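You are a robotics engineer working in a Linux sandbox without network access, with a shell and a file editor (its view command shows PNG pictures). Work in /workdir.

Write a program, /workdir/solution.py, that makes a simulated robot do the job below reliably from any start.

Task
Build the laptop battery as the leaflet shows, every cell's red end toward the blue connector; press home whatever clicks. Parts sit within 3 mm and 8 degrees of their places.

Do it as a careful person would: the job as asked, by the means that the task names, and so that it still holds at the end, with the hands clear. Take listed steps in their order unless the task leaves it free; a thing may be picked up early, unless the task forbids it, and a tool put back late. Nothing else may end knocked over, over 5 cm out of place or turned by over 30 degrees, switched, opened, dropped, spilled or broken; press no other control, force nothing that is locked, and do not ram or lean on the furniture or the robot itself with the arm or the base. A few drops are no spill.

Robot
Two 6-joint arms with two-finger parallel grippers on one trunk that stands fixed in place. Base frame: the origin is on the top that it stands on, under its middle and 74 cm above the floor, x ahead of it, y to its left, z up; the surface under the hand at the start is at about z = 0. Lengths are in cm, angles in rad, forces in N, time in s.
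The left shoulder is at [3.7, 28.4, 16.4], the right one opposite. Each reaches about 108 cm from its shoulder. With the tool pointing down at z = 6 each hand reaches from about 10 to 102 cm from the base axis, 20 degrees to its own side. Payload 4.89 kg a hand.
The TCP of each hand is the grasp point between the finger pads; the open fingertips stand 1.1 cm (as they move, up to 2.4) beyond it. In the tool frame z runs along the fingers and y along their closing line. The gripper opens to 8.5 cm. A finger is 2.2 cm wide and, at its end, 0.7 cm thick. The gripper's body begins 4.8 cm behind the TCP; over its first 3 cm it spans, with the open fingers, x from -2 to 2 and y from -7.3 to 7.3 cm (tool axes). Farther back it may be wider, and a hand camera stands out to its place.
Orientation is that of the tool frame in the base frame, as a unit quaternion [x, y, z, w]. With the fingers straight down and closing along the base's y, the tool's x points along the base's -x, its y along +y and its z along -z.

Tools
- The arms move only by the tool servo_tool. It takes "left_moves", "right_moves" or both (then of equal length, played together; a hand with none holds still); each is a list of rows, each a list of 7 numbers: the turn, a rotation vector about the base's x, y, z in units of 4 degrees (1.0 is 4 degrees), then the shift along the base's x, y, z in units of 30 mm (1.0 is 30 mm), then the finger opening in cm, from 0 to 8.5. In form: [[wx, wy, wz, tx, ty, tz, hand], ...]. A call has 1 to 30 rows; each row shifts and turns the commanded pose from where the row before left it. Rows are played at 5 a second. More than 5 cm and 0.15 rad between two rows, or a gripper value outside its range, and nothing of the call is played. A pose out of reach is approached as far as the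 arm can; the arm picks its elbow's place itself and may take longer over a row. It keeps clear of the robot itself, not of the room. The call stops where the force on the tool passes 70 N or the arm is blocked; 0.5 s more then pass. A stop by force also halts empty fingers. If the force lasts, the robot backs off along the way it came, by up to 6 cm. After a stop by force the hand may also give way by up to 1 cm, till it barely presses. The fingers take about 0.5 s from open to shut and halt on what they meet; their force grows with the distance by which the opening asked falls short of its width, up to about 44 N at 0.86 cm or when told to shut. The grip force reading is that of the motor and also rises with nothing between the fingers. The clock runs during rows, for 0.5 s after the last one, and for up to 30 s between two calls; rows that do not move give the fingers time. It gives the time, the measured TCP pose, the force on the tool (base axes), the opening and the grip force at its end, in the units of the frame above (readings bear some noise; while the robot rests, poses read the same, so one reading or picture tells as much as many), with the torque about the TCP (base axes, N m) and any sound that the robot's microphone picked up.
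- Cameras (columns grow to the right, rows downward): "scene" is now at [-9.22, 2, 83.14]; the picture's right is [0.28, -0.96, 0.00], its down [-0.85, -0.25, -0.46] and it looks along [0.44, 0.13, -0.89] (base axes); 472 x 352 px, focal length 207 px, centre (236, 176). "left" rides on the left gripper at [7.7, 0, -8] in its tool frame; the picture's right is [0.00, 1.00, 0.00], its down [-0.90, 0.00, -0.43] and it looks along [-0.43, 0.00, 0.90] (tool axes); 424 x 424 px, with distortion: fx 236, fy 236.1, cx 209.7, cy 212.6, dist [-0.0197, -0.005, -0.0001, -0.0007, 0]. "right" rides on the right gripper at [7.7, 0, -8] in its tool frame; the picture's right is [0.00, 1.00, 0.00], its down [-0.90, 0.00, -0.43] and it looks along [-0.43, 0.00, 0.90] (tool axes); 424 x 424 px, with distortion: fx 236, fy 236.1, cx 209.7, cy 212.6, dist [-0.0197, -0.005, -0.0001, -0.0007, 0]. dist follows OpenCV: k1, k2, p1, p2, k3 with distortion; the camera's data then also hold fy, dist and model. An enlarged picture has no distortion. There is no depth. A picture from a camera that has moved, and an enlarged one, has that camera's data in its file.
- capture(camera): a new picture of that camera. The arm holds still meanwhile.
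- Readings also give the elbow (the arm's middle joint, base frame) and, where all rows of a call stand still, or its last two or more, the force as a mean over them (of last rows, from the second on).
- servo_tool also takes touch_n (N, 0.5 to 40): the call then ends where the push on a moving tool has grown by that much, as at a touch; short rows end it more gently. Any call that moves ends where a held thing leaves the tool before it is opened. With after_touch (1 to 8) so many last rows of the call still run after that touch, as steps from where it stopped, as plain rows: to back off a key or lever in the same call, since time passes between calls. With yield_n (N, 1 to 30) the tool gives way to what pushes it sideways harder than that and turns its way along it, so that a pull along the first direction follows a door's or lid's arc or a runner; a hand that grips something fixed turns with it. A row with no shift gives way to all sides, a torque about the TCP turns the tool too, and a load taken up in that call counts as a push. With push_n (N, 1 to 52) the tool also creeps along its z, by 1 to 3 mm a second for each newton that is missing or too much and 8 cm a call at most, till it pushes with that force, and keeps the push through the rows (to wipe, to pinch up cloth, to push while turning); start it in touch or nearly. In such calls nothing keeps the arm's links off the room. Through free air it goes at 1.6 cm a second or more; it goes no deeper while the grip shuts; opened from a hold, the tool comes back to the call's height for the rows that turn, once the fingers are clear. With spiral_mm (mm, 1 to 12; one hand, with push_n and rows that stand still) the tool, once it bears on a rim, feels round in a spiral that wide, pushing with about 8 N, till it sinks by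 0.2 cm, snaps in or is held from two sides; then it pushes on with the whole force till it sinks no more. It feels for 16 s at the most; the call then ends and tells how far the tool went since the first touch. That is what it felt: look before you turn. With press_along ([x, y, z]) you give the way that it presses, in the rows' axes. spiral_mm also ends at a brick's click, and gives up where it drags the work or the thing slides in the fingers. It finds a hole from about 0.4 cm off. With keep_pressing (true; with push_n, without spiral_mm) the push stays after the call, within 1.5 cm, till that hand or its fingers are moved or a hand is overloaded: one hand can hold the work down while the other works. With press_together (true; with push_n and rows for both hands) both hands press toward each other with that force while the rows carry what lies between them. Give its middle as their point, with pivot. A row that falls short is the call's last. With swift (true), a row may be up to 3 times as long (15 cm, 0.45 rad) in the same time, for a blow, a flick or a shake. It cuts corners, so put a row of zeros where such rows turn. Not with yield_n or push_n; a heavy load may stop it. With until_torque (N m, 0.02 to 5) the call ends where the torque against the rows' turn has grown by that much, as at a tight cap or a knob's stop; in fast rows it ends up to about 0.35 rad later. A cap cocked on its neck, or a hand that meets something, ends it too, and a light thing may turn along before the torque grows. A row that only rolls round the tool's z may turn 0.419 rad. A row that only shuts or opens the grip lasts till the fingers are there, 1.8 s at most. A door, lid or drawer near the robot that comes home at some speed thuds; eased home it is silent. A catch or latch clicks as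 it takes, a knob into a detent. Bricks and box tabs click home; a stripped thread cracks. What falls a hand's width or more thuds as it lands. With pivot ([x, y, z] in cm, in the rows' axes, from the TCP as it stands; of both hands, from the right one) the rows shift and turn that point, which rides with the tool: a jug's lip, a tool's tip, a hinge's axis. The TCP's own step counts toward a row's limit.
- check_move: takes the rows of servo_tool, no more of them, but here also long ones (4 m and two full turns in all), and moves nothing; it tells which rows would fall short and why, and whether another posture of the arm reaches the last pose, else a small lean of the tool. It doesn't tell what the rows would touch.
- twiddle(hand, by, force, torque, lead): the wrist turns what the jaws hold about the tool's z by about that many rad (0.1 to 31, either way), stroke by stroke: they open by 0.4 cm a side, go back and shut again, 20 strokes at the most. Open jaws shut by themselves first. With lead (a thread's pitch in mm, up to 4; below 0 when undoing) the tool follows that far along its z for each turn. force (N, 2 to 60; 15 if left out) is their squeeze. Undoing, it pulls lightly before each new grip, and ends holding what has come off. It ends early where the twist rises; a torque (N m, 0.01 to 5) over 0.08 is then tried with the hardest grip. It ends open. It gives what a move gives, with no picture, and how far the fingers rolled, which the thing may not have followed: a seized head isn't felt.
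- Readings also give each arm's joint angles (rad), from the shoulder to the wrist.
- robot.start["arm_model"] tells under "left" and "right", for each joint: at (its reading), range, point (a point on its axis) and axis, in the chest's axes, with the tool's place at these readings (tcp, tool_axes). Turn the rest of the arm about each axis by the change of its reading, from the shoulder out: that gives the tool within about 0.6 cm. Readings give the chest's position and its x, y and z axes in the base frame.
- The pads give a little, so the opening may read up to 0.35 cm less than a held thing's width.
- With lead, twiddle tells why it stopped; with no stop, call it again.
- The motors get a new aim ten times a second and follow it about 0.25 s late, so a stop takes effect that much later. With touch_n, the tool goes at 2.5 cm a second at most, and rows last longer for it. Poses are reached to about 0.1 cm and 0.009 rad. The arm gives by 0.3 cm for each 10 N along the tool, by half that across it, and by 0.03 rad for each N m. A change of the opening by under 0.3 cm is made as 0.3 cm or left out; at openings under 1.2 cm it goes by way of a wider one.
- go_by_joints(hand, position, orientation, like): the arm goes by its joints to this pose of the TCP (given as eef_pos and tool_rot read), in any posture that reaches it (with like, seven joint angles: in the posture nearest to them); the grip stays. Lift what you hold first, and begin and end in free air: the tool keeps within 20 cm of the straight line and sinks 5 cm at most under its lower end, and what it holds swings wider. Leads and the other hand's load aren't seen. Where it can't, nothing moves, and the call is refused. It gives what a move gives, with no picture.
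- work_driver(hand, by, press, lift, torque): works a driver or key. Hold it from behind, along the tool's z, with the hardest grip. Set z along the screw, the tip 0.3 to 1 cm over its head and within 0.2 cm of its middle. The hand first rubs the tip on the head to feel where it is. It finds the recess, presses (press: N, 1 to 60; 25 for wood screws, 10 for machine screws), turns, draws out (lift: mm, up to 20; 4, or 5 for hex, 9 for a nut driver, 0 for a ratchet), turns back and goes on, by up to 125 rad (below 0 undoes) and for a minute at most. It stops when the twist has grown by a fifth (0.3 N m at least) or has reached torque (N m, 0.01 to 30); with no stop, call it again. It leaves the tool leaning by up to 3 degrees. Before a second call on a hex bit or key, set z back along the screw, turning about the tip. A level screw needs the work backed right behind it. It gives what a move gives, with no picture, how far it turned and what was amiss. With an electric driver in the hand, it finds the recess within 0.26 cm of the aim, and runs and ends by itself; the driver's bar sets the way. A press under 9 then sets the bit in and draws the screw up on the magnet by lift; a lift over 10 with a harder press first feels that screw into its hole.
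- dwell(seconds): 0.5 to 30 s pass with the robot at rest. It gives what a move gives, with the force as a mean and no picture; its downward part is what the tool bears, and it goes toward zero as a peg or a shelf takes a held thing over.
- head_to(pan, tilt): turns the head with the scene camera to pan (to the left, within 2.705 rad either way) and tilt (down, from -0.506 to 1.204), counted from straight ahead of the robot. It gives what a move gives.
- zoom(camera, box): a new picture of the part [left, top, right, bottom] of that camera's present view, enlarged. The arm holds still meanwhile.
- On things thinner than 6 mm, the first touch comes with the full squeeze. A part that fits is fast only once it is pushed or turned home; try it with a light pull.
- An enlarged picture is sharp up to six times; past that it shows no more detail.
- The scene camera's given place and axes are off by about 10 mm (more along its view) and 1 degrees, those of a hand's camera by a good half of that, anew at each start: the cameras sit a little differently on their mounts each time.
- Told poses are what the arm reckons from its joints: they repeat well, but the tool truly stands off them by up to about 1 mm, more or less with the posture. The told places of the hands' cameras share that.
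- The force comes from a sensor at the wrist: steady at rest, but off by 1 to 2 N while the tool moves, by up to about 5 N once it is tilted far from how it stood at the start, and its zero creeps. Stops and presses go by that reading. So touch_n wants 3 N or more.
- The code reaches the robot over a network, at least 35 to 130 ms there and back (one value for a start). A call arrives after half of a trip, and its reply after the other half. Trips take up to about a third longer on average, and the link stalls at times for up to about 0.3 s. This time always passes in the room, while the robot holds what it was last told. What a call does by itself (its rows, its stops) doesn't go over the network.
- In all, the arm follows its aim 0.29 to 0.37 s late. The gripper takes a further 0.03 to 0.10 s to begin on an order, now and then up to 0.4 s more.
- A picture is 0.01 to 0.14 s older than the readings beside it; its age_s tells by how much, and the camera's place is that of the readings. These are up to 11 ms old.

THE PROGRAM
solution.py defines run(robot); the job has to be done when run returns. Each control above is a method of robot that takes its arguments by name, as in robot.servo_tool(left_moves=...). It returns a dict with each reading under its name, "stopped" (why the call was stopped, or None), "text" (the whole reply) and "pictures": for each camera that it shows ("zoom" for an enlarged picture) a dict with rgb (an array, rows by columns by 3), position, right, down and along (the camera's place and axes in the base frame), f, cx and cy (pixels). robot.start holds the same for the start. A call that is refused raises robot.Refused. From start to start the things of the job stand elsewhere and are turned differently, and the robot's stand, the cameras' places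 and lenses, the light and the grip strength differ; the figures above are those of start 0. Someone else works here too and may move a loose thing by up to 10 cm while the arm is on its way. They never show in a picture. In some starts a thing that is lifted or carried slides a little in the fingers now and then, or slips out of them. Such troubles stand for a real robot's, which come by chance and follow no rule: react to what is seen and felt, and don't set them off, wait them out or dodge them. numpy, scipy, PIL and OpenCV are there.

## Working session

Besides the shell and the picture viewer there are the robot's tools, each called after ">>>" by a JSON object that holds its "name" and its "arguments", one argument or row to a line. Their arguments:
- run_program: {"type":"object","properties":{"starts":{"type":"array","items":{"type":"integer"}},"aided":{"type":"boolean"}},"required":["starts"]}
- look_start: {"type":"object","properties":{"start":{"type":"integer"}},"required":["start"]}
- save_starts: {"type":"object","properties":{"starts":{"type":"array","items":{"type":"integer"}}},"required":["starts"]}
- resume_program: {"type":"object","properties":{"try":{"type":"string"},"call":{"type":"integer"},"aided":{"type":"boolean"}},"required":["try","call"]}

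Start 0 reads:
t: 0.0
left_eef_pos: [60.1, 19.4, 28.37]
left_tool_rot: [0.002, 1.0, 0.001, 0.001]
left_wrist_force: [0.1, -0.1, 0.0]
left_torque: [0.02, 0.01, 0.0]
left_gripper_width: 8.52
left_grip_force: 0.1
left_joint angles: [0.166, 0.195, 0.0, 1.517, 1.714, 1.573, 0.162]
left_elbow: [14.01, 39.9, 58.09]
right_eef_pos: [50.74, -24.02, 25.42]
right_tool_rot: [0.0, 1.0, 0.0, 0.001]
right_wrist_force: [-0.2, 0.1, 0.2]
right_torque: [-0.02, -0.02, -0.01]
right_gripper_width: 8.52
right_grip_force: 0.0
right_joint angles: [0.101, -0.044, 0.0, 1.852, 1.812, 1.571, 0.101]
right_elbow: [4.09, -41.49, 58.89]
chest position: [0.0, -0.01, 16.41]
chest axes: [[1.0, -0.0002, 0.0], [0.0002, 1.0, 0.0], [0.0, 0.0, 1.0]]
head pan, tilt: [0.288, 1.091]
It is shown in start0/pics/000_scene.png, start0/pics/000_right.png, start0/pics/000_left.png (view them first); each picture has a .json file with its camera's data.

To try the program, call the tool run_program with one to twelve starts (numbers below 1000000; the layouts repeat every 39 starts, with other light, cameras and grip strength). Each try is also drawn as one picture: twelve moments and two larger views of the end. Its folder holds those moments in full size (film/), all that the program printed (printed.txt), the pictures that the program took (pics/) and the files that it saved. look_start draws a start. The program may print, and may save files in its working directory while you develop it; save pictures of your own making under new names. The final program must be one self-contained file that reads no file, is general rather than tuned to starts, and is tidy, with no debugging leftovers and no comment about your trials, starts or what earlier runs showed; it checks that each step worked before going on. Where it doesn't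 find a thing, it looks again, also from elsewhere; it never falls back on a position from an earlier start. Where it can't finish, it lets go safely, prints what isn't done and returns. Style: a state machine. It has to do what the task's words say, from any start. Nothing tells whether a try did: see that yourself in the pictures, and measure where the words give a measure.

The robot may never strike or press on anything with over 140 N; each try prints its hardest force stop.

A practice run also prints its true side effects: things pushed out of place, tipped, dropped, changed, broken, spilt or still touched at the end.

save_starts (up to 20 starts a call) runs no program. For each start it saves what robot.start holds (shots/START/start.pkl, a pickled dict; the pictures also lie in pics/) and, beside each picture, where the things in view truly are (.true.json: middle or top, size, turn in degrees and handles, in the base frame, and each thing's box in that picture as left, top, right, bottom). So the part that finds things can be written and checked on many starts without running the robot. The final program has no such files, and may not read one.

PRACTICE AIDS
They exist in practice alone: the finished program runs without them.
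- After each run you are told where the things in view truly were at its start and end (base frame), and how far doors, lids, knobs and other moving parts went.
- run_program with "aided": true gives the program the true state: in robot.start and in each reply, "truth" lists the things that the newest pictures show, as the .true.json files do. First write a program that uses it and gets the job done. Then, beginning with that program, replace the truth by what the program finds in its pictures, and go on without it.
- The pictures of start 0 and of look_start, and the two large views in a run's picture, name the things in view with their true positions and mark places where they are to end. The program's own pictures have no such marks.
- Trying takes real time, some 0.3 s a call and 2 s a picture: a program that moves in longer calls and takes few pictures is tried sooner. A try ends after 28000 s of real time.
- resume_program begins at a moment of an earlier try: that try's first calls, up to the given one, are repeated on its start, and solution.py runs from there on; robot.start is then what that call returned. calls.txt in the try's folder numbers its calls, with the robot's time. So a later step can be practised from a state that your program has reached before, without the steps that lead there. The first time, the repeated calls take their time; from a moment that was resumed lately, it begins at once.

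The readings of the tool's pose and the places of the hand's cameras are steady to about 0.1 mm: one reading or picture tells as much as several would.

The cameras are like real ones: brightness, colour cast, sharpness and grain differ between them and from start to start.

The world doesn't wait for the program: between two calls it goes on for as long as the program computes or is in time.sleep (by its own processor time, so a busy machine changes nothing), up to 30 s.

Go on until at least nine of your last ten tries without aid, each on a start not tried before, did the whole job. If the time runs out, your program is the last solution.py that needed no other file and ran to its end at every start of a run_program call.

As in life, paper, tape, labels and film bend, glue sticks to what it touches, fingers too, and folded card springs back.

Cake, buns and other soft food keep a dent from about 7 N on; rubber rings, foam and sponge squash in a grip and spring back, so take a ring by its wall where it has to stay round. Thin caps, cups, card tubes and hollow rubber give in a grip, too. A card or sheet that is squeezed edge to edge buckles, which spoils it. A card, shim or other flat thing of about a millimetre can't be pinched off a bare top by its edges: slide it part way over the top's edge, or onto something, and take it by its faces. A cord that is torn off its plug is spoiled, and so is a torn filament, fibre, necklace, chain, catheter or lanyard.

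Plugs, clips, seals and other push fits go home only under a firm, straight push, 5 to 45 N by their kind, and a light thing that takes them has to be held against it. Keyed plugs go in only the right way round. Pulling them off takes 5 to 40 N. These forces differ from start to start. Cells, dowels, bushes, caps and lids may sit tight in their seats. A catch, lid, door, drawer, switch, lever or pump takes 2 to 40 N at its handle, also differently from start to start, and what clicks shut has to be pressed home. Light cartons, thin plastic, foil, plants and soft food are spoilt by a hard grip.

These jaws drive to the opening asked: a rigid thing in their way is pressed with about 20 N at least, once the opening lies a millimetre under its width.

```bash
cd /workdir; ls -laR . | head -50; for f in start0/pics/*.json; do echo $f; cat $f; echo; done; nproc; free -g; python3 -c "import cv2, scipy, numpy; print(cv2.__version__, scipy.__version__, numpy.__version__)"
```

```text
.:
total 16
drwxr-xr-x  4 agent agent 4096 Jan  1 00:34 .
drwxr-xr-x 22 root  root  4096 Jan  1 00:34 ..
drwxr-xr-x  2 agent agent 4096 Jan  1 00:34 pics
drwxr-xr-x  3 agent agent 4096 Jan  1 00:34 start0

./pics:
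total 8
drwxr-xr-x 2 agent agent 4096 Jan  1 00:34 .
drwxr-xr-x 4 agent agent 4096 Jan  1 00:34 ..

./start0:
total 12
drwxr-xr-x 3 agent agent 4096 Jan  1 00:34 .
drwxr-xr-x 4 agent agent 4096 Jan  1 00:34 ..
drwxr-xr-x 2 agent agent 4096 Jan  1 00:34 pics

./start0/pics:
total 772
drwxr-xr-x 2 agent agent   4096 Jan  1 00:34 .
drwxr-xr-x 3 agent agent   4096 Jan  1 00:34 ..
-rw-r--r-- 1 agent agent    270 Jan  1  1970 000_left.json
-rw-r--r-- 1 agent agent 246067 Jan  1  1970 000_left.png
-rw-r--r-- 1 agent agent    274 Jan  1  1970 000_right.json
-rw-r--r-- 1 agent agent 276313 Jan  1  1970 000_right.png
-rw-r--r-- 1 agent agent    192 Jan  1  1970 000_scene.json
-rw-r--r-- 1 agent agent 237645 Jan  1  1970 000_scene.png
start0/pics/000_left.json
{"position": [52.37, 19.39, 36.38], "right": [0.0041, 1.0, 0.0008], "down": [0.9024, -0.0041, 0.431], "along": [0.431, -0.001, -0.9024], "f": 236.0, "cx": 209.7, "cy": 212.6, "fy": 236.1, "dist": [-0.0197, -0.005, -0.0001, -0.0007, 0], "model": "radial", "age_s": 0.035}
start0/pics/000_right.json
{"position": [42.98, -23.91, 33.37], "right": [0.001, 1.0, -0.0006], "down": [0.9021, -0.0006, 0.4315], "along": [0.4315, -0.0009, -0.9021], "f": 236.0, "cx": 209.7, "cy": 212.6, "fy": 236.1, "dist": [-0.0197, -0.005, -0.0001, -0.0007, 0], "model": "radial", "age_s": 0.025}
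start0/pics/000_scene.json
{"position": [-9.22, 2.0, 83.14], "right": [0.2834, -0.959, 0.0], "down": [-0.8507, -0.2514, -0.4617], "along": [0.4427, 0.1308, -0.8871], "f": 206.8, "cx": 236.0, "cy": 176.0, "age_s": 0.051}
2
               total        used        free      shared  buff/cache   available
Mem:               3           0           3           0           0           3
Swap:              0           0           0
4.12.0 1.16.1 2.3.5
```

View /workdir/start0/pics/000_scene.png

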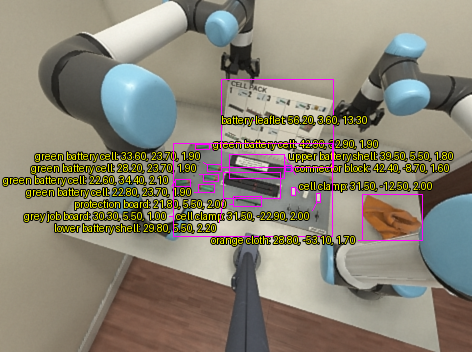

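View /workdir/start0/pics/000_right.png

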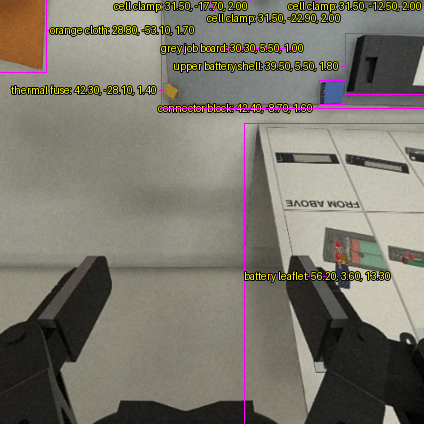

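View /workdir/start0/pics/000_left.png

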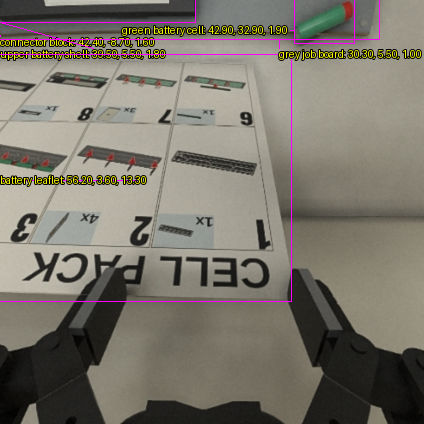

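>>> {"name": "save_starts", "arguments": {
  "starts": [0,1,2,3,4,5,6,7,8,9,10,11,12,13,14,15,16,17,18,19]
}}

```text
shots/0: start.pkl, pics/000_scene.true.json, pics/000_right.true.json, pics/000_left.true.json
shots/1: start.pkl, pics/000_scene.true.json, pics/000_right.true.json, pics/000_left.true.json
shots/2: start.pkl, pics/000_scene.true.json, pics/000_right.true.json, pics/000_left.true.json
shots/3: start.pkl, pics/000_scene.true.json, pics/000_right.true.json, pics/000_left.true.json
shots/4: start.pkl, pics/000_scene.true.json, pics/000_right.true.json, pics/000_left.true.json
shots/5: start.pkl, pics/000_scene.true.json, pics/000_right.true.json, pics/000_left.true.json
shots/6: start.pkl, pics/000_scene.true.json, pics/000_right.true.json, pics/000_left.true.json
shots/7: start.pkl, pics/000_scene.true.json, pics/000_right.true.json, pics/000_left.true.json
shots/8: start.pkl, pics/000_scene.true.json, pics/000_right.true.json, pics/000_left.true.json
shots/9: start.pkl, pics/000_scene.true.json, pics/000_right.true.json, pics/000_left.true.json
shots/10: start.pkl, pics/000_scene.true.json, pics/000_right.true.json, pics/000_left.true.json
shots/11: start.pkl, pics/000_scene.true.json, pics/000_right.true.json, pics/000_left.true.json
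shots/12: start.pkl, pics/000_scene.true.json, pics/000_right.true.json, pics/000_left.true.json
shots/13: start.pkl, pics/000_scene.true.json, pics/000_right.true.json, pics/000_left.true.json
shots/14: start.pkl, pics/000_scene.true.json, pics/000_right.true.json, pics/000_left.true.json
shots/15: start.pkl, pics/000_scene.true.json, pics/000_right.true.json, pics/000_left.true.json
shots/16: start.pkl, pics/000_scene.true.json, pics/000_right.true.json, pics/000_left.true.json
shots/17: start.pkl, pics/000_scene.true.json, pics/000_right.true.json, pics/000_left.true.json
shots/18: start.pkl, pics/000_scene.true.json, pics/000_right.true.json, pics/000_left.true.json
shots/19: start.pkl, pics/000_scene.true.json, pics/000_right.true.json, pics/000_left.true.json
```

>>> {"name": "look_start", "arguments": {
  "start": 1
}}

```text
t: 0.0
left_eef_pos: [53.79, 15.98, 30.28]
left_tool_rot: [0.0, 1.0, 0.0, 0.0]
left_wrist_force: [0.1, -0.1, 0.1]
left_torque: [0.01, 0.01, 0.01]
left_gripper_width: 8.51
left_grip_force: 0.1
left_joint angles: [0.25, 0.089, 0.0, 1.592, 1.681, 1.571, 0.25]
left_elbow: [9.51, 40.39, 58.7]
right_eef_pos: [50.1, -25.23, 30.06]
right_tool_rot: [0.0, 1.0, 0.001, 0.0]
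right_wrist_force: [0.0, 0.0, 0.1]
right_torque: [0.01, -0.01, 0.0]
right_gripper_width: 8.51
right_grip_force: 0.1
right_joint angles: [0.075, -0.087, 0.0, 1.773, 1.686, 1.571, 0.075]
right_elbow: [2.2, -41.58, 58.7]
chest position: [0.0, 0.0, 16.38]
chest axes: [[1.0, -0.0002, 0.0], [0.0002, 1.0, 0.0], [0.0, 0.0, 1.0]]
pictures: runs/002_start1/pics/000_scene.png, runs/002_start1/pics/000_right.png, runs/002_start1/pics/000_left.png
```

```bash
cd /workdir; cat shots/0/pics/000_scene.true.json; echo; python3 -c "
import pickle
d=pickle.load(open('shots/0/start.pkl','rb'))
for k,v in d.items():
    if k=='pictures':
        for c,p in v.items(): print(c,{a:(b.shape if a=='rgb' else b) for a,b in p.items()})
    else: print(k,':',v)
"
```

```text
{"time_s": 0.0, "things": [{"name": "green battery cell", "centre": [22.8, 23.7, 1.9], "size": [6.5, 1.8, 1.8], "yaw": 90.0, "tilt": 0, "foot_top_z": [1.0, 2.8], "box": [198, 184, 214, 192]}, {"name": "green battery cell", "centre": [42.9, 32.9, 1.9], "size": [6.5, 1.8, 1.8], "yaw": 113.0, "tilt": 0, "foot_top_z": [1.0, 2.8], "box": [195, 144, 209, 149]}, {"name": "green battery cell", "centre": [28.2, 23.7, 1.9], "size": [6.5, 1.8, 1.8], "yaw": -90.0, "tilt": 0, "foot_top_z": [1.0, 2.8], "box": [203, 174, 218, 181]}, {"name": "green battery cell", "centre": [22.6, 34.4, 2.1], "size": [6.5, 1.8, 1.8], "yaw": -61.0, "tilt": 2, "foot_top_z": [1.1, 3.2], "box": [175, 179, 190, 186]}, {"name": "green battery cell", "centre": [33.6, 23.7, 1.9], "size": [6.5, 1.8, 1.8], "yaw": -90.0, "tilt": 0, "foot_top_z": [1.0, 2.8], "box": [207, 164, 221, 171]}, {"name": "protection board", "centre": [21.8, 5.5, 2.0], "size": [12.0, 0.3, 1.9], "yaw": -90.0, "tilt": 0, "foot_top_z": [1.0, 2.9], "box": [233, 196, 261, 206]}, {"name": "cell clamp",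 "centre": [31.5, -12.5, 2.0], "size": [1.6, 3.4, 0.4], "yaw": -82.0, "tilt": 0, "foot_top_z": [1.8, 2.2], "box": [291, 187, 295, 195]}, {"name": "cell clamp", "centre": [31.5, -17.7, 2.0], "size": [1.6, 3.4, 0.4], "yaw": -100.0, "tilt": 0, "foot_top_z": [1.8, 2.2]}, {"name": "cell clamp", "centre": [31.5, -22.9, 2.0], "size": [1.6, 3.4, 0.4], "yaw": -86.0, "tilt": 0, "foot_top_z": [1.8, 2.2], "box": [316, 193, 320, 202]}, {"name": "connector block", "centre": [42.4, -8.7, 1.6], "size": [1.2, 2.4, 2.2], "yaw": 77.0, "tilt": 90, "foot_top_z": [1.0, 2.2], "box": [285, 165, 291, 171]}, {"name": "thermal fuse", "centre": [42.3, -28.1, 1.4], "size": [1.2, 0.7, 1.4], "yaw": -35.0, "tilt": 90, "foot_top_z": [1.0, 1.7]}, {"name": "upper battery shell", "centre": [39.5, 5.5, 1.8], "size": [24.2, 5.6, 1.7], "yaw": -90.0, "tilt": 0, "foot_top_z": [1.0, 2.7], "box": [229, 154, 284, 178]}, {"name": "battery leaflet", "centre": [56.2, 3.6, 13.3], "size": [42.0, 19.3, 26.5], "yaw": -91.0, "tilt": 0, "foot_top_z": [0.0, 26.5], "box": [221, 79, 333, 167]}, {"name": "lower battery shell", "centre": [29.8, 5.5, 2.2], "size": [24.2, 5.6, 2.4], "yaw": -90.0, "tilt": 0, "foot_top_z": [1.0, 3.4], "box": [223, 172, 280, 198]}, {"name": "grey job board", "centre": [30.3, 5.5, 1.0], "size": [68.0, 27.0, 1.9], "yaw": -90.0, "tilt": 0, "foot_top_z": [0.0, 1.9], "box": [173, 143, 332, 236]}, {"name": "orange cloth", "centre": [28.8, -53.1, 1.7], "corners": [[39.6, -44.0, 0.1], [29.5, -41.9, 0.3], [21.1, -56.9, 0.3], [32.8, -64.0, 0.4]], "top_z": 5.5, "own_corners": [[26.4, -49.2, 0.1], [21.1, -56.9, 0.3], [31.8, -61.6, 0.1], [39.6, -44.0, 0.1]], "lies_open": 0.29, "box": [362, 194, 422, 240]}]}
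stopped : None
text : t: 0.0
left_eef_pos: [60.1, 19.4, 28.37]
left_tool_rot: [0.002, 1.0, 0.001, 0.001]
left_wrist_force: [0.1, -0.1, 0.0]
left_torque: [0.02, 0.01, 0.0]
left_gripper_width: 8.52
left_grip_force: 0.1
left_joint angles: [0.166, 0.195, 0.0, 1.517, 1.714, 1.573, 0.162]
left_elbow: [14.01, 39.9, 58.09]
right_eef_pos: [50.74, -24.02, 25.42]
right_tool_rot: [0.0, 1.0, 0.0, 0.001]
right_wrist_force: [-0.2, 0.1, 0.2]
right_torque: [-0.02, -0.02, -0.01]
right_gripper_width: 8.52
right_grip_force: 0.0
right_joint angles: [0.101, -0.044, 0.0, 1.852, 1.812, 1.571, 0.101]
right_elbow: [4.09, -41.49, 58.89]
chest position: [0.0, -0.01, 16.41]
chest axes: [[1.0, -0.0002, 0.0], [0.0002, 1.0, 0.0], [0.0, 0.0, 1.0]]
head pan, tilt: [0.288, 1.091]
t : 0.0
left_eef_pos : [60.1, 19.4, 28.37]
left_tool_rot : [0.002, 1.0, 0.001, 0.001]
left_wrist_force : [0.1, -0.1, 0.0]
left_torque : [0.02, 0.01, 0.0]
left_gripper_width : 8.52
left_grip_force : 0.1
left_joint angles : [0.166, 0.195, 0.0, 1.517, 1.714, 1.573, 0.162]
left_elbow : [14.01, 39.9, 58.09]
right_eef_pos : [50.74, -24.02, 25.42]
right_tool_rot : [0.0, 1.0, 0.0, 0.001]
right_wrist_force : [-0.2, 0.1, 0.2]
right_torque : [-0.02, -0.02, -0.01]
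right_gripper_width : 8.52
right_grip_force : 0.0
right_joint angles : [0.101, -0.044, 0.0, 1.852, 1.812, 1.571, 0.101]
right_elbow : [4.09, -41.49, 58.89]
chest position : [0.0, -0.01, 16.41]
chest axes : [[1.0, -0.0002, 0.0], [0.0002, 1.0, 0.0], [0.0, 0.0, 1.0]]
head pan, tilt : [0.288, 1.091]
scene {'position': array([-9.22,  2.  , 83.14]), 'right': array([ 0.2834, -0.959 ,  0.    ]), 'down': array([-0.8507, -0.2514, -0.4617]), 'along': array([ 0.4427,  0.1308, -0.8871]), 'f': 206.8, 'cx': 236.0, 'cy': 176.0, 'age_s': 0.051, 'rgb': (352, 472, 3)}
right {'position': array([ 42.98, -23.91,  33.37]), 'right': array([ 1.e-03,  1.e+00, -6.e-04]), 'down': array([ 9.021e-01, -6.000e-04,  4.315e-01]), 'along': array([ 4.315e-01, -9.000e-04, -9.021e-01]), 'f': 236.0, 'cx': 209.7, 'cy': 212.6, 'fy': 236.1, 'dist': array([-0.0197, -0.005 , -0.0001, -0.0007,  0.    ]), 'model': 'radial', 'age_s': 0.025, 'rgb': (424, 424, 3)}
left {'position': array([52.37, 19.39, 36.38]), 'right': array([4.1e-03, 1.0e+00, 8.0e-04]), 'down': array([ 0.9024, -0.0041,  0.431 ]), 'along': array([ 0.431 , -0.001 , -0.9024]), 'f': 236.0, 'cx': 209.7, 'cy': 212.6, 'fy': 236.1, 'dist': array([-0.0197, -0.005 , -0.0001, -0.0007,  0.    ]), 'model': 'radial', 'age_s': 0.035, 'rgb': (424, 424, 3)}
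arm_model : {'left': {'at': [0.16563, 0.19548, 0.00017, 1.51687, 1.71391, 1.57202, 0.16266], 'range': [[-2.96706, 2.96706], [-1.65806, 1.95477], [0.0, 0.0], [0.03491, 2.86234], [-1.15192, 4.76475], [-2.96706, 2.96706], [-3.05433, 3.05433]], 'point': [[6.0, 42.0, 0.0], [3.72, 28.39, 0.0], [3.72, 28.39, 0.0], [14.02, 39.95, 41.69], [52.3, 33.55, 36.16], [50.21, 21.02, 36.16], [60.09, 19.38, 26.18]], 'axis': [[0.0, 0.0, -1.0], [0.1649, 0.9863, 0.0], [0.0, 0.0, 0.0], [0.1649, 0.9863, 0.0], [-0.1649, -0.9863, 0.0], [0.9863, -0.1649, 0.0015], [-0.0017, -0.001, 1.0]], 'slides': [False, False, False, False, False, False, False], 'tcp': [60.11, 19.4, 11.98], 'tool_axes': [[-1.0, 0.003, -0.0017], [0.003, 1.0, 0.001], [0.0017, 0.001, -1.0]]}, 'right': {'at': [0.1014, -0.04276, 0.0, 1.85179, 1.81148, 1.57132, 0.10123], 'range': [[-2.96706, 2.96706], [-1.65806, 1.95477], [0.0, 0.0], [0.03491, 2.86234], [-1.15192, 4.76475], [-2.96706, 2.96706], [-3.05433, 3.05433]], 'point': [[6.0, -42.0, 0.0], [4.6, -28.27, 0.0], [4.6, -28.27, 0.0], [4.12, -41.49, 42.46], [42.02, -37.63, 33.22], [40.73, -25.0, 33.22], [50.71, -23.99, 23.24]], 'axis': [[0.0, 0.0, 1.0], [-0.1012, 0.9949, 0.0], [0.0, 0.0, 0.0], [-0.1012, 0.9949, 0.0], [0.1012, -0.9949, 0.0], [-0.9949, -0.1012, -0.0025], [0.0025, -0.0003, -1.0]], 'slides': [False, False, False, False, False, False, False], 'tcp': [50.74, -23.99, 9.04], 'tool_axes': [[-1.0, -0.0001, -0.0025], [-0.0001, 1.0, -0.0003], [0.0025, -0.0003, -1.0]]}}
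```

```bash
cd /workdir; python3 -c "
import pickle,cv2,numpy as np
ims=[]
for s in range(12):
    d=pickle.load(open(f'shots/{s}/start.pkl','rb'))
    ims.append(d['pictures']['scene']['rgb'])
    print(ims[-1].shape)
ims=[cv2.resize(i,(472,352)) for i in ims]
m=np.vstack([np.hstack(ims[i*3:i*3+3]) for i in range(4)])
cv2.imwrite('/tmp/m.png',m[...,::-1])
"
```

```text
(352, 472, 3)
(352, 472, 3)
(352, 472, 3)
(352, 472, 3)
(352, 472, 3)
(352, 472, 3)
(352, 472, 3)
(352, 472, 3)
(352, 472, 3)
(352, 472, 3)
(352, 472, 3)
(352, 472, 3)
```

View /tmp/m.png

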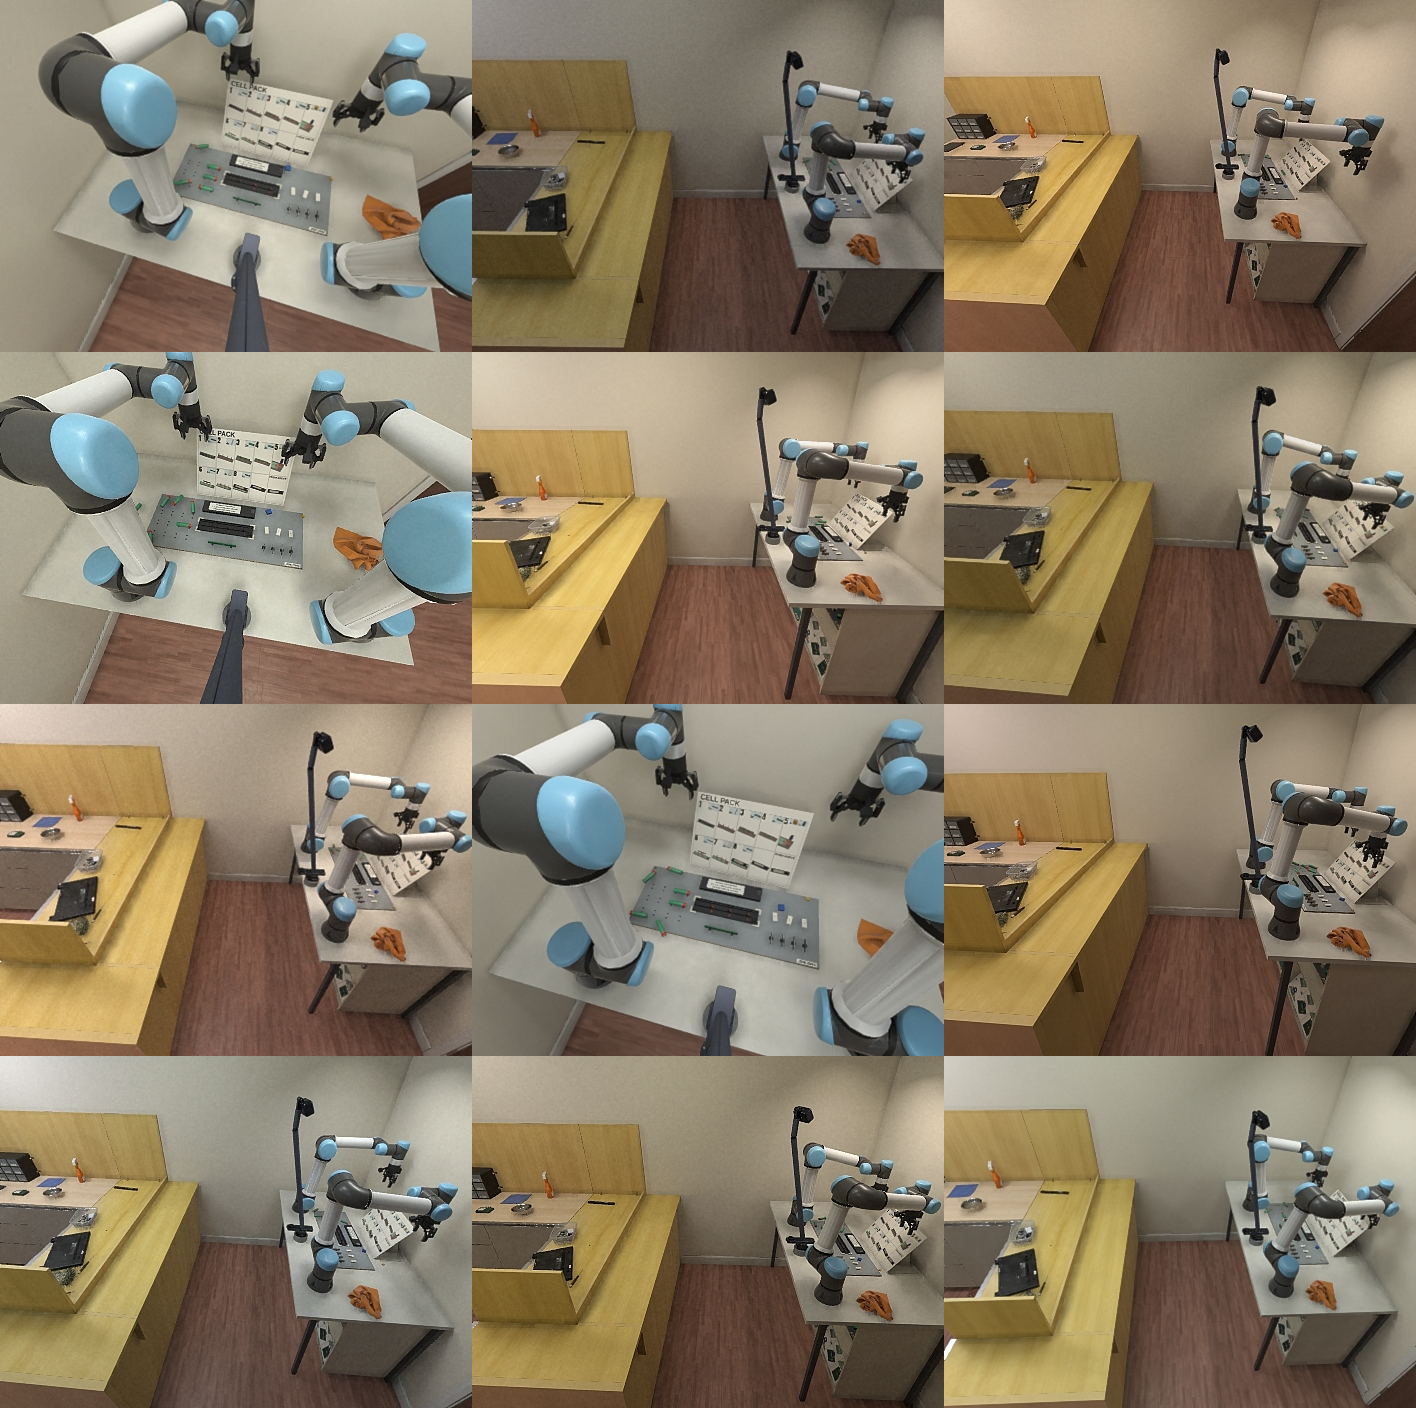

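```bash
cd /workdir; python3 -c "
import json,glob,pickle
for s in range(20):
    d=pickle.load(open(f'shots/{s}/start.pkl','rb'))
    print('---',s,d['left_eef_pos'],d['right_eef_pos'],d['pictures']['scene']['position'],d.get('head pan, tilt'),d['pictures']['left']['f'],d['pictures']['left']['rgb'].shape, d['chest position'])
    seen={}
    for c in ['scene','left','right']:
        for t in json.load(open(f'shots/{s}/pics/000_{c}.true.json'))['things']:
            seen[(t['name'],tuple(t['centre']))]=t
    if s<6:
      for k in sorted(seen):
        t=seen[k]
        print('  ',t['name'],t['centre'],t.get('size'),t.get('yaw'),t.get('tilt'),t.get('foot_top_z'))
    else:
      for k in sorted(seen):
        t=seen[k]
        if t['name'] in('grey job board','battery leaflet'): print('  ',t['name'],t['centre'],t.get('yaw'))
"
```

```text
--- 0 [60.1, 19.4, 28.37] [50.74, -24.02, 25.42] [-9.22  2.   83.14] [0.288, 1.091] 236.0 (424, 424, 3) [0.0, -0.01, 16.41]
   battery leaflet [56.2, 3.6, 13.3] [42.0, 19.3, 26.5] -91.0 0 [0.0, 26.5]
   cell clamp [31.5, -22.9, 2.0] [1.6, 3.4, 0.4] -86.0 0 [1.8, 2.2]
   cell clamp [31.5, -17.7, 2.0] [1.6, 3.4, 0.4] -100.0 0 [1.8, 2.2]
   cell clamp [31.5, -12.5, 2.0] [1.6, 3.4, 0.4] -82.0 0 [1.8, 2.2]
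   connector block [42.4, -8.7, 1.6] [1.2, 2.4, 2.2] 77.0 90 [1.0, 2.2]
   green battery cell [22.6, 34.4, 2.1] [6.5, 1.8, 1.8] -61.0 2 [1.1, 3.2]
   green battery cell [22.8, 23.7, 1.9] [6.5, 1.8, 1.8] 90.0 0 [1.0, 2.8]
   green battery cell [28.2, 23.7, 1.9] [6.5, 1.8, 1.8] -90.0 0 [1.0, 2.8]
   green battery cell [33.6, 23.7, 1.9] [6.5, 1.8, 1.8] -90.0 0 [1.0, 2.8]
   green battery cell [42.9, 32.9, 1.9] [6.5, 1.8, 1.8] 113.0 0 [1.0, 2.8]
   grey job board [30.3, 5.5, 1.0] [68.0, 27.0, 1.9] -90.0 0 [0.0, 1.9]
   lower battery shell [29.8, 5.5, 2.2] [24.2, 5.6, 2.4] -90.0 0 [1.0, 3.4]
   orange cloth [28.8, -53.1, 1.7] None None None None
   protection board [21.8, 5.5, 2.0] [12.0, 0.3, 1.9] -90.0 0 [1.0, 2.9]
   thermal fuse [42.3, -28.1, 1.4] [1.2, 0.7, 1.4] -35.0 90 [1.0, 1.7]
   upper battery shell [39.5, 5.5, 1.8] [24.2, 5.6, 1.7] -90.0 0 [1.0, 2.7]
--- 1 [53.79, 15.98, 30.28] [50.1, -25.23, 30.06] [ -56.08 -166.53  134.86] None 236.0 (424, 424, 3) [0.0, 0.0, 16.38]
   battery leaflet [56.8, -2.1, 13.3] [42.0, 19.3, 26.5] -91.0 0 [0.0, 26.5]
   cell clamp [31.5, -22.9, 2.0] [1.6, 3.4, 0.4] -86.0 0 [1.8, 2.2]
   cell clamp [31.5, -17.7, 2.0] [1.6, 3.4, 0.4] -100.0 0 [1.8, 2.2]
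   cell clamp [31.5, -12.5, 2.0] [1.6, 3.4, 0.4] -82.0 0 [1.8, 2.2]
   connector block [41.1, -14.4, 1.6] [1.2, 2.4, 2.2] 118.0 90 [1.0, 2.2]
   green battery cell [33.6, 23.7, 1.9] [6.5, 1.8, 1.8] -90.0 0 [1.0, 2.8]
   green battery cell [38.2, 31.1, 1.9] [6.5, 1.8, 1.8] 115.0 0 [1.0, 2.8]
   grey job board [30.3, 5.5, 1.0] [68.0, 27.0, 1.9] -90.0 0 [0.0, 1.9]
   lower battery shell [29.8, 5.5, 2.2] [24.2, 5.6, 2.4] -90.0 0 [1.0, 3.4]
   thermal fuse [40.3, -25.5, 1.4] [1.2, 0.7, 1.4] -69.0 90 [1.0, 1.7]
   upper battery shell [39.5, 5.5, 1.8] [24.2, 5.6, 1.7] -90.0 0 [1.0, 2.7]
--- 2 [54.27, 14.35, 29.79] [59.34, -42.74, 35.34] [ -30.15 -151.41  100.44] None 236.0 (424, 424, 3) [-0.01, -0.0, 16.4]
   battery leaflet [57.6, 2.5, 13.3] [42.0, 19.3, 26.5] -88.0 0 [0.0, 26.5]
   connector block [41.7, -13.7, 1.6] [1.2, 2.4, 2.2] 141.0 90 [1.0, 2.2]
   green battery cell [40.7, 31.7, 1.9] [6.5, 1.8, 1.8] -36.0 0 [1.0, 2.8]
   green battery cell [47.0, 7.2, 0.9] [6.5, 1.8, 1.8] 92.0 158 [-0.3, 2.1]
   grey job board [30.3, 5.5, 1.0] [68.0, 27.0, 1.9] -90.0 0 [0.0, 1.9]
   lower battery shell [29.8, 5.5, 2.2] [24.2, 5.6, 2.4] -90.0 0 [1.0, 3.4]
   thermal fuse [45.0, -27.5, 0.7] [1.2, 0.7, 1.4] 96.0 180 [0.0, 1.4]
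   upper battery shell [38.2, 1.3, 1.8] [24.2, 5.6, 1.7] -90.0 0 [1.0, 2.7]
--- 3 [61.67, 27.32, 25.18] [54.08, -14.88, 24.76] [-8.85  1.16 83.28] [0.161, 1.07] 236.0 (424, 424, 3) [-0.01, -0.0, 16.4]
   battery leaflet [61.3, 6.7, 13.3] [42.0, 19.3, 26.5] -90.0 0 [0.0, 26.5]
   cell clamp [36.5, -17.9, 2.0] [1.6, 3.4, 0.4] -86.0 0 [1.8, 2.2]
   cell clamp [36.5, -12.7, 2.0] [1.6, 3.4, 0.4] -100.0 0 [1.8, 2.2]
   cell clamp [36.5, -7.5, 2.0] [1.6, 3.4, 0.4] -82.0 0 [1.8, 2.2]
   connector block [46.5, -7.6, 1.6] [1.2, 2.4, 2.2] 40.0 90 [1.0, 2.2]
   green battery cell [24.7, 41.1, 1.9] [6.5, 1.8, 1.8] 22.0 0 [1.0, 2.8]
   green battery cell [33.2, 28.7, 1.9] [6.5, 1.8, 1.8] -90.0 0 [1.0, 2.8]
   green battery cell [43.0, 27.4, 1.9] [6.5, 1.8, 1.8] 19.0 0 [1.0, 2.8]
   green battery cell [44.1, 40.9, 1.9] [6.5, 1.8, 1.8] -14.0 0 [1.0, 2.8]
   green battery cell [45.7, 35.4, 1.9] [6.5, 1.8, 1.8] 155.0 0 [1.0, 2.8]
   grey job board [35.3, 10.5, 1.0] [68.0, 27.0, 1.9] -90.0 0 [0.0, 1.9]
   lower battery shell [34.8, 10.5, 2.2] [24.2, 5.6, 2.4] -90.0 0 [1.0, 3.4]
   protection board [26.8, 10.5, 2.0] [12.0, 0.3, 1.9] -90.0 0 [1.0, 2.9]
   thermal fuse [46.7, -23.4, 1.4] [1.2, 0.7, 1.4] 153.0 90 [1.0, 1.7]
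   upper battery shell [44.5, 10.5, 1.8] [24.2, 5.6, 1.7] -90.0 0 [1.0, 2.7]
--- 4 [60.73, 28.62, 32.68] [54.9, -24.59, 29.17] [ -40.9  -149.21   79.  ] None 236.0 (424, 424, 3) [0.01, -0.01, 16.4]
   battery leaflet [61.3, 10.5, 13.3] [42.0, 19.3, 26.5] -90.0 0 [0.0, 26.5]
   cell clamp [36.5, -17.9, 2.0] [1.6, 3.4, 0.4] -86.0 0 [1.8, 2.2]
   cell clamp [36.5, -12.7, 2.0] [1.6, 3.4, 0.4] -100.0 0 [1.8, 2.2]
   cell clamp [36.5, -7.5, 2.0] [1.6, 3.4, 0.4] -82.0 0 [1.8, 2.2]
   connector block [50.5, -4.6, 1.1] [1.2, 2.4, 2.2] -10.0 180 [0.0, 2.2]
   green battery cell [42.2, 27.0, 1.9] [6.5, 1.8, 1.8] -14.0 0 [1.0, 2.8]
   green battery cell [46.2, 31.8, 1.9] [6.5, 1.8, 1.8] 160.0 0 [1.0, 2.8]
   green battery cell [47.5, 42.0, 1.9] [6.5, 1.8, 1.8] -177.0 0 [1.0, 2.8]
   grey job board [35.3, 10.5, 1.0] [68.0, 27.0, 1.9] -90.0 0 [0.0, 1.9]
   lower battery shell [34.8, 10.5, 2.2] [24.2, 5.6, 2.4] -90.0 0 [1.0, 3.4]
   orange cloth [33.8, -48.1, 1.7] None None None None
   thermal fuse [55.5, -13.9, 0.4] [1.2, 0.7, 1.4] -20.0 90 [0.0, 0.7]
   upper battery shell [44.5, 10.5, 1.8] [24.2, 5.6, 1.7] -90.0 0 [1.0, 2.7]
--- 5 [51.36, 22.56, 26.21] [54.12, -15.05, 27.0] [ -44.1  -137.97  101.97] None 236.0 (424, 424, 3) [0.02, 0.01, 16.39]
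   battery leaflet [61.2, 3.4, 13.3] [42.0, 19.3, 26.5] -91.0 0 [0.0, 26.5]
   cell clamp [36.5, -17.9, 2.0] [1.6, 3.4, 0.4] -86.0 0 [1.8, 2.2]
   cell clamp [36.5, -12.7, 2.0] [1.6, 3.4, 0.4] -100.0 0 [1.8, 2.2]
   cell clamp [36.5, -7.5, 2.0] [1.6, 3.4, 0.4] -82.0 0 [1.8, 2.2]
   connector block [47.1, -9.2, 1.6] [1.2, 2.4, 2.2] 118.0 90 [1.0, 2.2]
   green battery cell [32.5, 42.9, 1.9] [6.5, 1.8, 1.8] -159.0 0 [1.0, 2.8]
   green battery cell [33.2, 28.7, 1.9] [6.5, 1.8, 1.8] -90.0 0 [1.0, 2.8]
   green battery cell [40.6, 32.2, 1.9] [6.5, 1.8, 1.8] 122.0 0 [1.0, 2.8]
   green battery cell [45.5, 42.9, 1.9] [6.5, 1.8, 1.8] -26.0 0 [1.0, 2.8]
   grey job board [35.3, 10.5, 1.0] [68.0, 27.0, 1.9] -90.0 0 [0.0, 1.9]
   lower battery shell [34.8, 10.5, 2.2] [24.2, 5.6, 2.4] -90.0 0 [1.0, 3.4]
   thermal fuse [47.5, -20.2, 1.4] [1.2, 0.7, 1.4] -1.0 90 [1.0, 1.7]
   upper battery shell [44.5, 10.5, 1.8] [24.2, 5.6, 1.7] -90.0 0 [1.0, 2.7]
--- 6 [58.87, 23.34, 31.83] [53.3, -17.35, 33.39] [ -46.17 -129.34  116.96] None 236.0 (424, 424, 3) [-0.02, 0.01, 16.38]
   battery leaflet [61.3, 10.5, 13.3] -90.0
   grey job board [35.3, 10.5, 1.0] -90.0
--- 7 [62.86, 30.19, 27.78] [66.35, -29.04, 25.52] [-8.31  1.77 83.93] [0.225, 0.984] 236.0 (424, 424, 3) [-0.0, -0.01, 16.42]
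   battery leaflet [61.5, 3.7, 13.3] -93.0
--- 8 [63.89, 32.31, 29.45] [54.69, -12.58, 25.87] [ -35.74 -153.44   82.  ] None 236.0 (424, 424, 3) [-0.0, 0.01, 16.41]
   battery leaflet [62.1, 8.4, 13.3] -89.0
   grey job board [35.3, 10.5, 1.0] -90.0
--- 9 [60.56, 27.69, 34.63] [55.62, -29.9, 31.63] [ -38.09 -140.45  112.74] None 236.0 (424, 424, 3) [0.0, 0.02, 16.41]
   battery leaflet [57.4, 2.9, 13.3] -93.0
--- 10 [54.15, 27.89, 25.66] [54.8, -11.89, 27.01] [ -55.39 -170.86  117.75] None 236.0 (424, 424, 3) [-0.0, -0.01, 16.4]
   battery leaflet [57.7, 1.2, 13.3] -90.0
   grey job board [30.3, 10.5, 1.0] -90.0
--- 11 [47.04, 30.58, 26.34] [61.2, -15.17, 28.67] [ -60.68 -154.71  149.82] None 236.0 (424, 424, 3) [0.0, 0.0, 16.4]
   battery leaflet [57.5, 4.3, 13.3] -88.0
   grey job board [30.3, 10.5, 1.0] -90.0
--- 12 [53.93, 27.23, 25.34] [60.29, -21.85, 27.06] [ -32.32 -155.05   64.99] None 236.0 (424, 424, 3) [0.01, -0.01, 16.39]
   battery leaflet [62.0, 12.4, 13.3] -87.0
   grey job board [35.3, 10.5, 1.0] -90.0
--- 13 [56.35, 24.87, 27.36] [54.71, -12.24, 35.42] [-9.22  0.95 82.94] [0.14, 1.117] 236.0 (424, 424, 3) [-0.01, 0.0, 16.4]
   battery leaflet [57.4, 8.7, 13.3] -89.0
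   grey job board [30.3, 10.5, 1.0] -90.0
--- 14 [55.54, 47.68, 34.48] [55.91, -4.78, 31.06] [ -49.18 -170.64   91.9 ] None 236.0 (424, 424, 3) [-0.02, -0.01, 16.4]
   battery leaflet [62.1, 18.0, 13.3] -91.0
   grey job board [35.3, 20.5, 1.0] -90.0
--- 15 [55.57, 38.79, 34.58] [55.32, -9.22, 30.73] [ -42.73 -143.3    78.66] None 236.0 (424, 424, 3) [0.01, 0.0, 16.41]
   battery leaflet [61.3, 15.5, 13.3] -90.0
   grey job board [35.3, 15.5, 1.0] -90.0
--- 16 [61.51, 27.86, 29.3] [53.76, -15.99, 27.45] [ -54.92 -183.43   93.69] None 236.0 (424, 424, 3) [-0.01, -0.01, 16.38]
   battery leaflet [62.4, 9.9, 13.3] -91.0
   grey job board [35.3, 10.5, 1.0] -90.0
--- 17 [52.44, 19.94, 31.53] [63.54, -31.04, 25.11] [-8.85  0.14 83.2 ] [0.019, 1.08] 236.0 (424, 424, 3) [-0.0, 0.0, 16.38]
   battery leaflet [57.3, 2.0, 13.3] -90.0
   grey job board [30.3, 5.5, 1.0] -90.0
--- 18 [49.67, 26.05, 29.75] [53.56, -16.75, 33.61] [ -53.13 -179.12   96.92] None 236.0 (424, 424, 3) [-0.01, 0.01, 16.41]
   battery leaflet [62.8, 7.6, 13.3] -88.0
   grey job board [35.3, 10.5, 1.0] -90.0
--- 19 [54.1, 24.98, 30.93] [48.69, -27.88, 30.72] [-8.39  0.85 83.67] [0.11, 1.018] 236.0 (424, 424, 3) [-0.02, -0.01, 16.38]
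   battery leaflet [56.1, -1.2, 13.3] -90.0
   grey job board [30.3, 5.5, 1.0] -90.0
```

```bash
cd /workdir; cat > solution.py <<'EOF'
import numpy as np, cv2
def run(robot):
    print([m for m in dir(robot) if not m.startswith('_')])
    def z(cam, box, name):
        r = robot.zoom(camera=cam, box=box)
        p = r['pictures']['zoom']
        print(name, p['rgb'].shape, {k:v for k,v in p.items() if k!='rgb'})
    z('scene',[215,70,340,170],'leaf')
    z('scene',[215,75,280,125],'leaf')
    z('scene',[270,90,335,140],'leaf')
    z('scene',[215,110,280,160],'leaf')
    z('scene',[270,120,335,170],'leaf')
    z('scene',[170,130,340,240],'board')
EOF
```

```text
(no output)
```

>>> {"name": "run_program", "arguments": {
  "starts": [0],
  "aided": true
}}

```text
start 0: the program ran to its end; ended at 0 s after 6 calls; force stops 0; side effects: none; picture: runs/003_start0/film.png
truly, at the start (base frame, cm): green battery cell middle [22.8, 23.7, 1.9], turned 90.0 degrees; green battery cell middle [42.9, 32.9, 1.9], turned 113.0 degrees; green battery cell middle [28.2, 23.7, 1.9], turned -90.0 degrees; green battery cell middle [22.6, 34.4, 2.1], turned -61.0 degrees; green battery cell middle [33.6, 23.7, 1.9], turned -90.0 degrees; protection board middle [21.8, 5.5, 2.0], turned -90.0 degrees; cell clamp middle [31.5, -12.5, 2.0], turned -82.0 degrees; cell clamp middle [31.5, -17.7, 2.0], turned -100.0 degrees; cell clamp middle [31.5, -22.9, 2.0], turned -86.0 degrees; connector block middle [42.4, -8.7, 1.6], turned 77.0 degrees; thermal fuse middle [42.3, -28.1, 1.4], turned -35.0 degrees; upper battery shell middle [39.5, 5.5, 1.8], turned -90.0 degrees; battery leaflet middle [56.2, 3.6, 13.3], turned -91.0 degrees; lower battery shell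 middle [29.8, 5.5, 2.2], turned -90.0 degrees; grey job board middle [30.3, 5.5, 1.0], turned -90.0 degrees; orange cloth middle [28.8, -53.1, 1.7], its own corners [[26.4, -49.2, 0.1], [21.1, -56.9, 0.3], [31.8, -61.6, 0.1], [39.6, -44.0, 0.1]], 29% lying open
truly, at the end (base frame, cm): contact plate middle [23.3, -12.0, 1.9], turned -90.0 degrees; contact plate middle [23.3, -15.8, 1.9], turned -90.0 degrees; contact plate middle [23.3, -19.6, 1.9], turned -90.0 degrees; contact plate middle [23.3, -23.4, 1.9], turned -90.0 degrees; green battery cell middle [22.8, 23.7, 1.9], turned 90.0 degrees; green battery cell middle [42.9, 32.9, 1.9], turned 113.0 degrees; green battery cell middle [28.2, 23.7, 1.9], turned -90.0 degrees; green battery cell middle [22.6, 34.4, 2.1], turned -61.0 degrees; green battery cell middle [33.6, 23.7, 1.9], turned -90.0 degrees; protection board middle [21.8, 5.5, 2.0], turned -90.0 degrees; cell clamp middle [31.5, -12.5, 2.0], turned -82.0 degrees; cell clamp middle [31.5, -17.7, 2.0], turned -100.0 degrees; cell clamp middle [31.5, -22.9, 2.0], turned -86.0 degrees; connector block middle [42.4, -8.7, 1.6], turned 77.0 degrees; thermal fuse middle [42.3, -28.1, 1.4], turned -35.0 degrees; upper battery shell middle [39.5, 5.5, 1.8], turned -90.0 degrees
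['Refused', 'start']
leaf (352, 472, 3) {'position': array([-9.22,  2.  , 83.14]), 'right': array([ 0.2835, -0.959 ,  0.    ]), 'down': array([-0.8507, -0.2515, -0.4617]), 'along': array([ 0.4427,  0.1309, -0.8871]), 'f': 728.0, 'cx': 89.9, 'cy': 373.1, 'age_s': 0.045}
leaf (352, 472, 3) {'position': array([-9.22,  2.  , 83.14]), 'right': array([ 0.2836, -0.9589,  0.    ]), 'down': array([-0.8506, -0.2516, -0.4617]), 'along': array([ 0.4427,  0.1309, -0.8871]), 'f': 1456.0, 'cx': 155.0, 'cy': 711.0, 'age_s': 0.048}
leaf (352, 472, 3) {'position': array([-9.22,  2.  , 83.14]), 'right': array([ 0.2836, -0.9589,  0.    ]), 'down': array([-0.8506, -0.2516, -0.4617]), 'along': array([ 0.4427,  0.1309, -0.8871]), 'f': 1456.0, 'cx': -232.2, 'cy': 605.4, 'age_s': 0.028}
leaf (352, 472, 3) {'position': array([-9.22,  2.  , 83.14]), 'right': array([ 0.2836, -0.9589,  0.    ]), 'down': array([-0.8506, -0.2515, -0.4617]), 'along': array([ 0.4427,  0.1309, -0.8871]), 'f': 1456.0, 'cx': 155.0, 'cy': 464.6, 'age_s': 0.041}
leaf (352, 472, 3) {'position': array([-9.22,  2.  , 83.14]), 'right': array([ 0.2836, -0.9589,  0.    ]), 'down': array([-0.8506, -0.2515, -0.4617]), 'along': array([ 0.4427,  0.1309, -0.8871]), 'f': 1456.0, 'cx': -232.2, 'cy': 394.2, 'age_s': 0.045}
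board (352, 472, 3) {'position': array([-9.22,  2.  , 83.14]), 'right': array([ 0.2836, -0.959 ,  0.    ]), 'down': array([-0.8506, -0.2515, -0.4617]), 'along': array([ 0.4427,  0.1309, -0.8871]), 'f': 574.2, 'cx': 183.2, 'cy': 151.0, 'age_s': 0.025}
```

```bash
cd /workdir; ls -R runs/003_start0; cat runs/003_start0/calls.txt; python3 -c "
import cv2,glob,numpy as np
fs=sorted(glob.glob('runs/003_start0/pics/*zoom*.png'))
ims=[cv2.imread(f) for f in fs]
m=np.vstack([np.hstack([ims[1],ims[2]]),np.hstack([ims[3],ims[4]]),np.hstack([ims[0],ims[5]])])
cv2.imwrite('/tmp/m.png',cv2.resize(m,None,fx=1.5,fy=1.5,interpolation=cv2.INTER_CUBIC))
"
```

```text
runs/003_start0:
calls.txt
film
film.png
pics
printed.txt
solution.py

runs/003_start0/film:
00_0s.png
01_0s.png
02_0s.png
03_0s.png
04_0s.png
05_0s.png
06_0s.png
07_0s.png
08_0s.png
09_0s.png
10_0s.png
11_0s.png

runs/003_start0/pics:
000_left.json
000_left.png
000_right.json
000_right.png
000_scene.json
000_scene.png
001_zoom.json
001_zoom.png
002_zoom.json
002_zoom.png
003_zoom.json
003_zoom.png
004_zoom.json
004_zoom.png
005_zoom.json
005_zoom.png
006_zoom.json
006_zoom.png
1 0.1 s zoom
2 0.1 s zoom
3 0.2 s zoom
4 0.3 s zoom
5 0.4 s zoom
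6 0.4 s zoom
```

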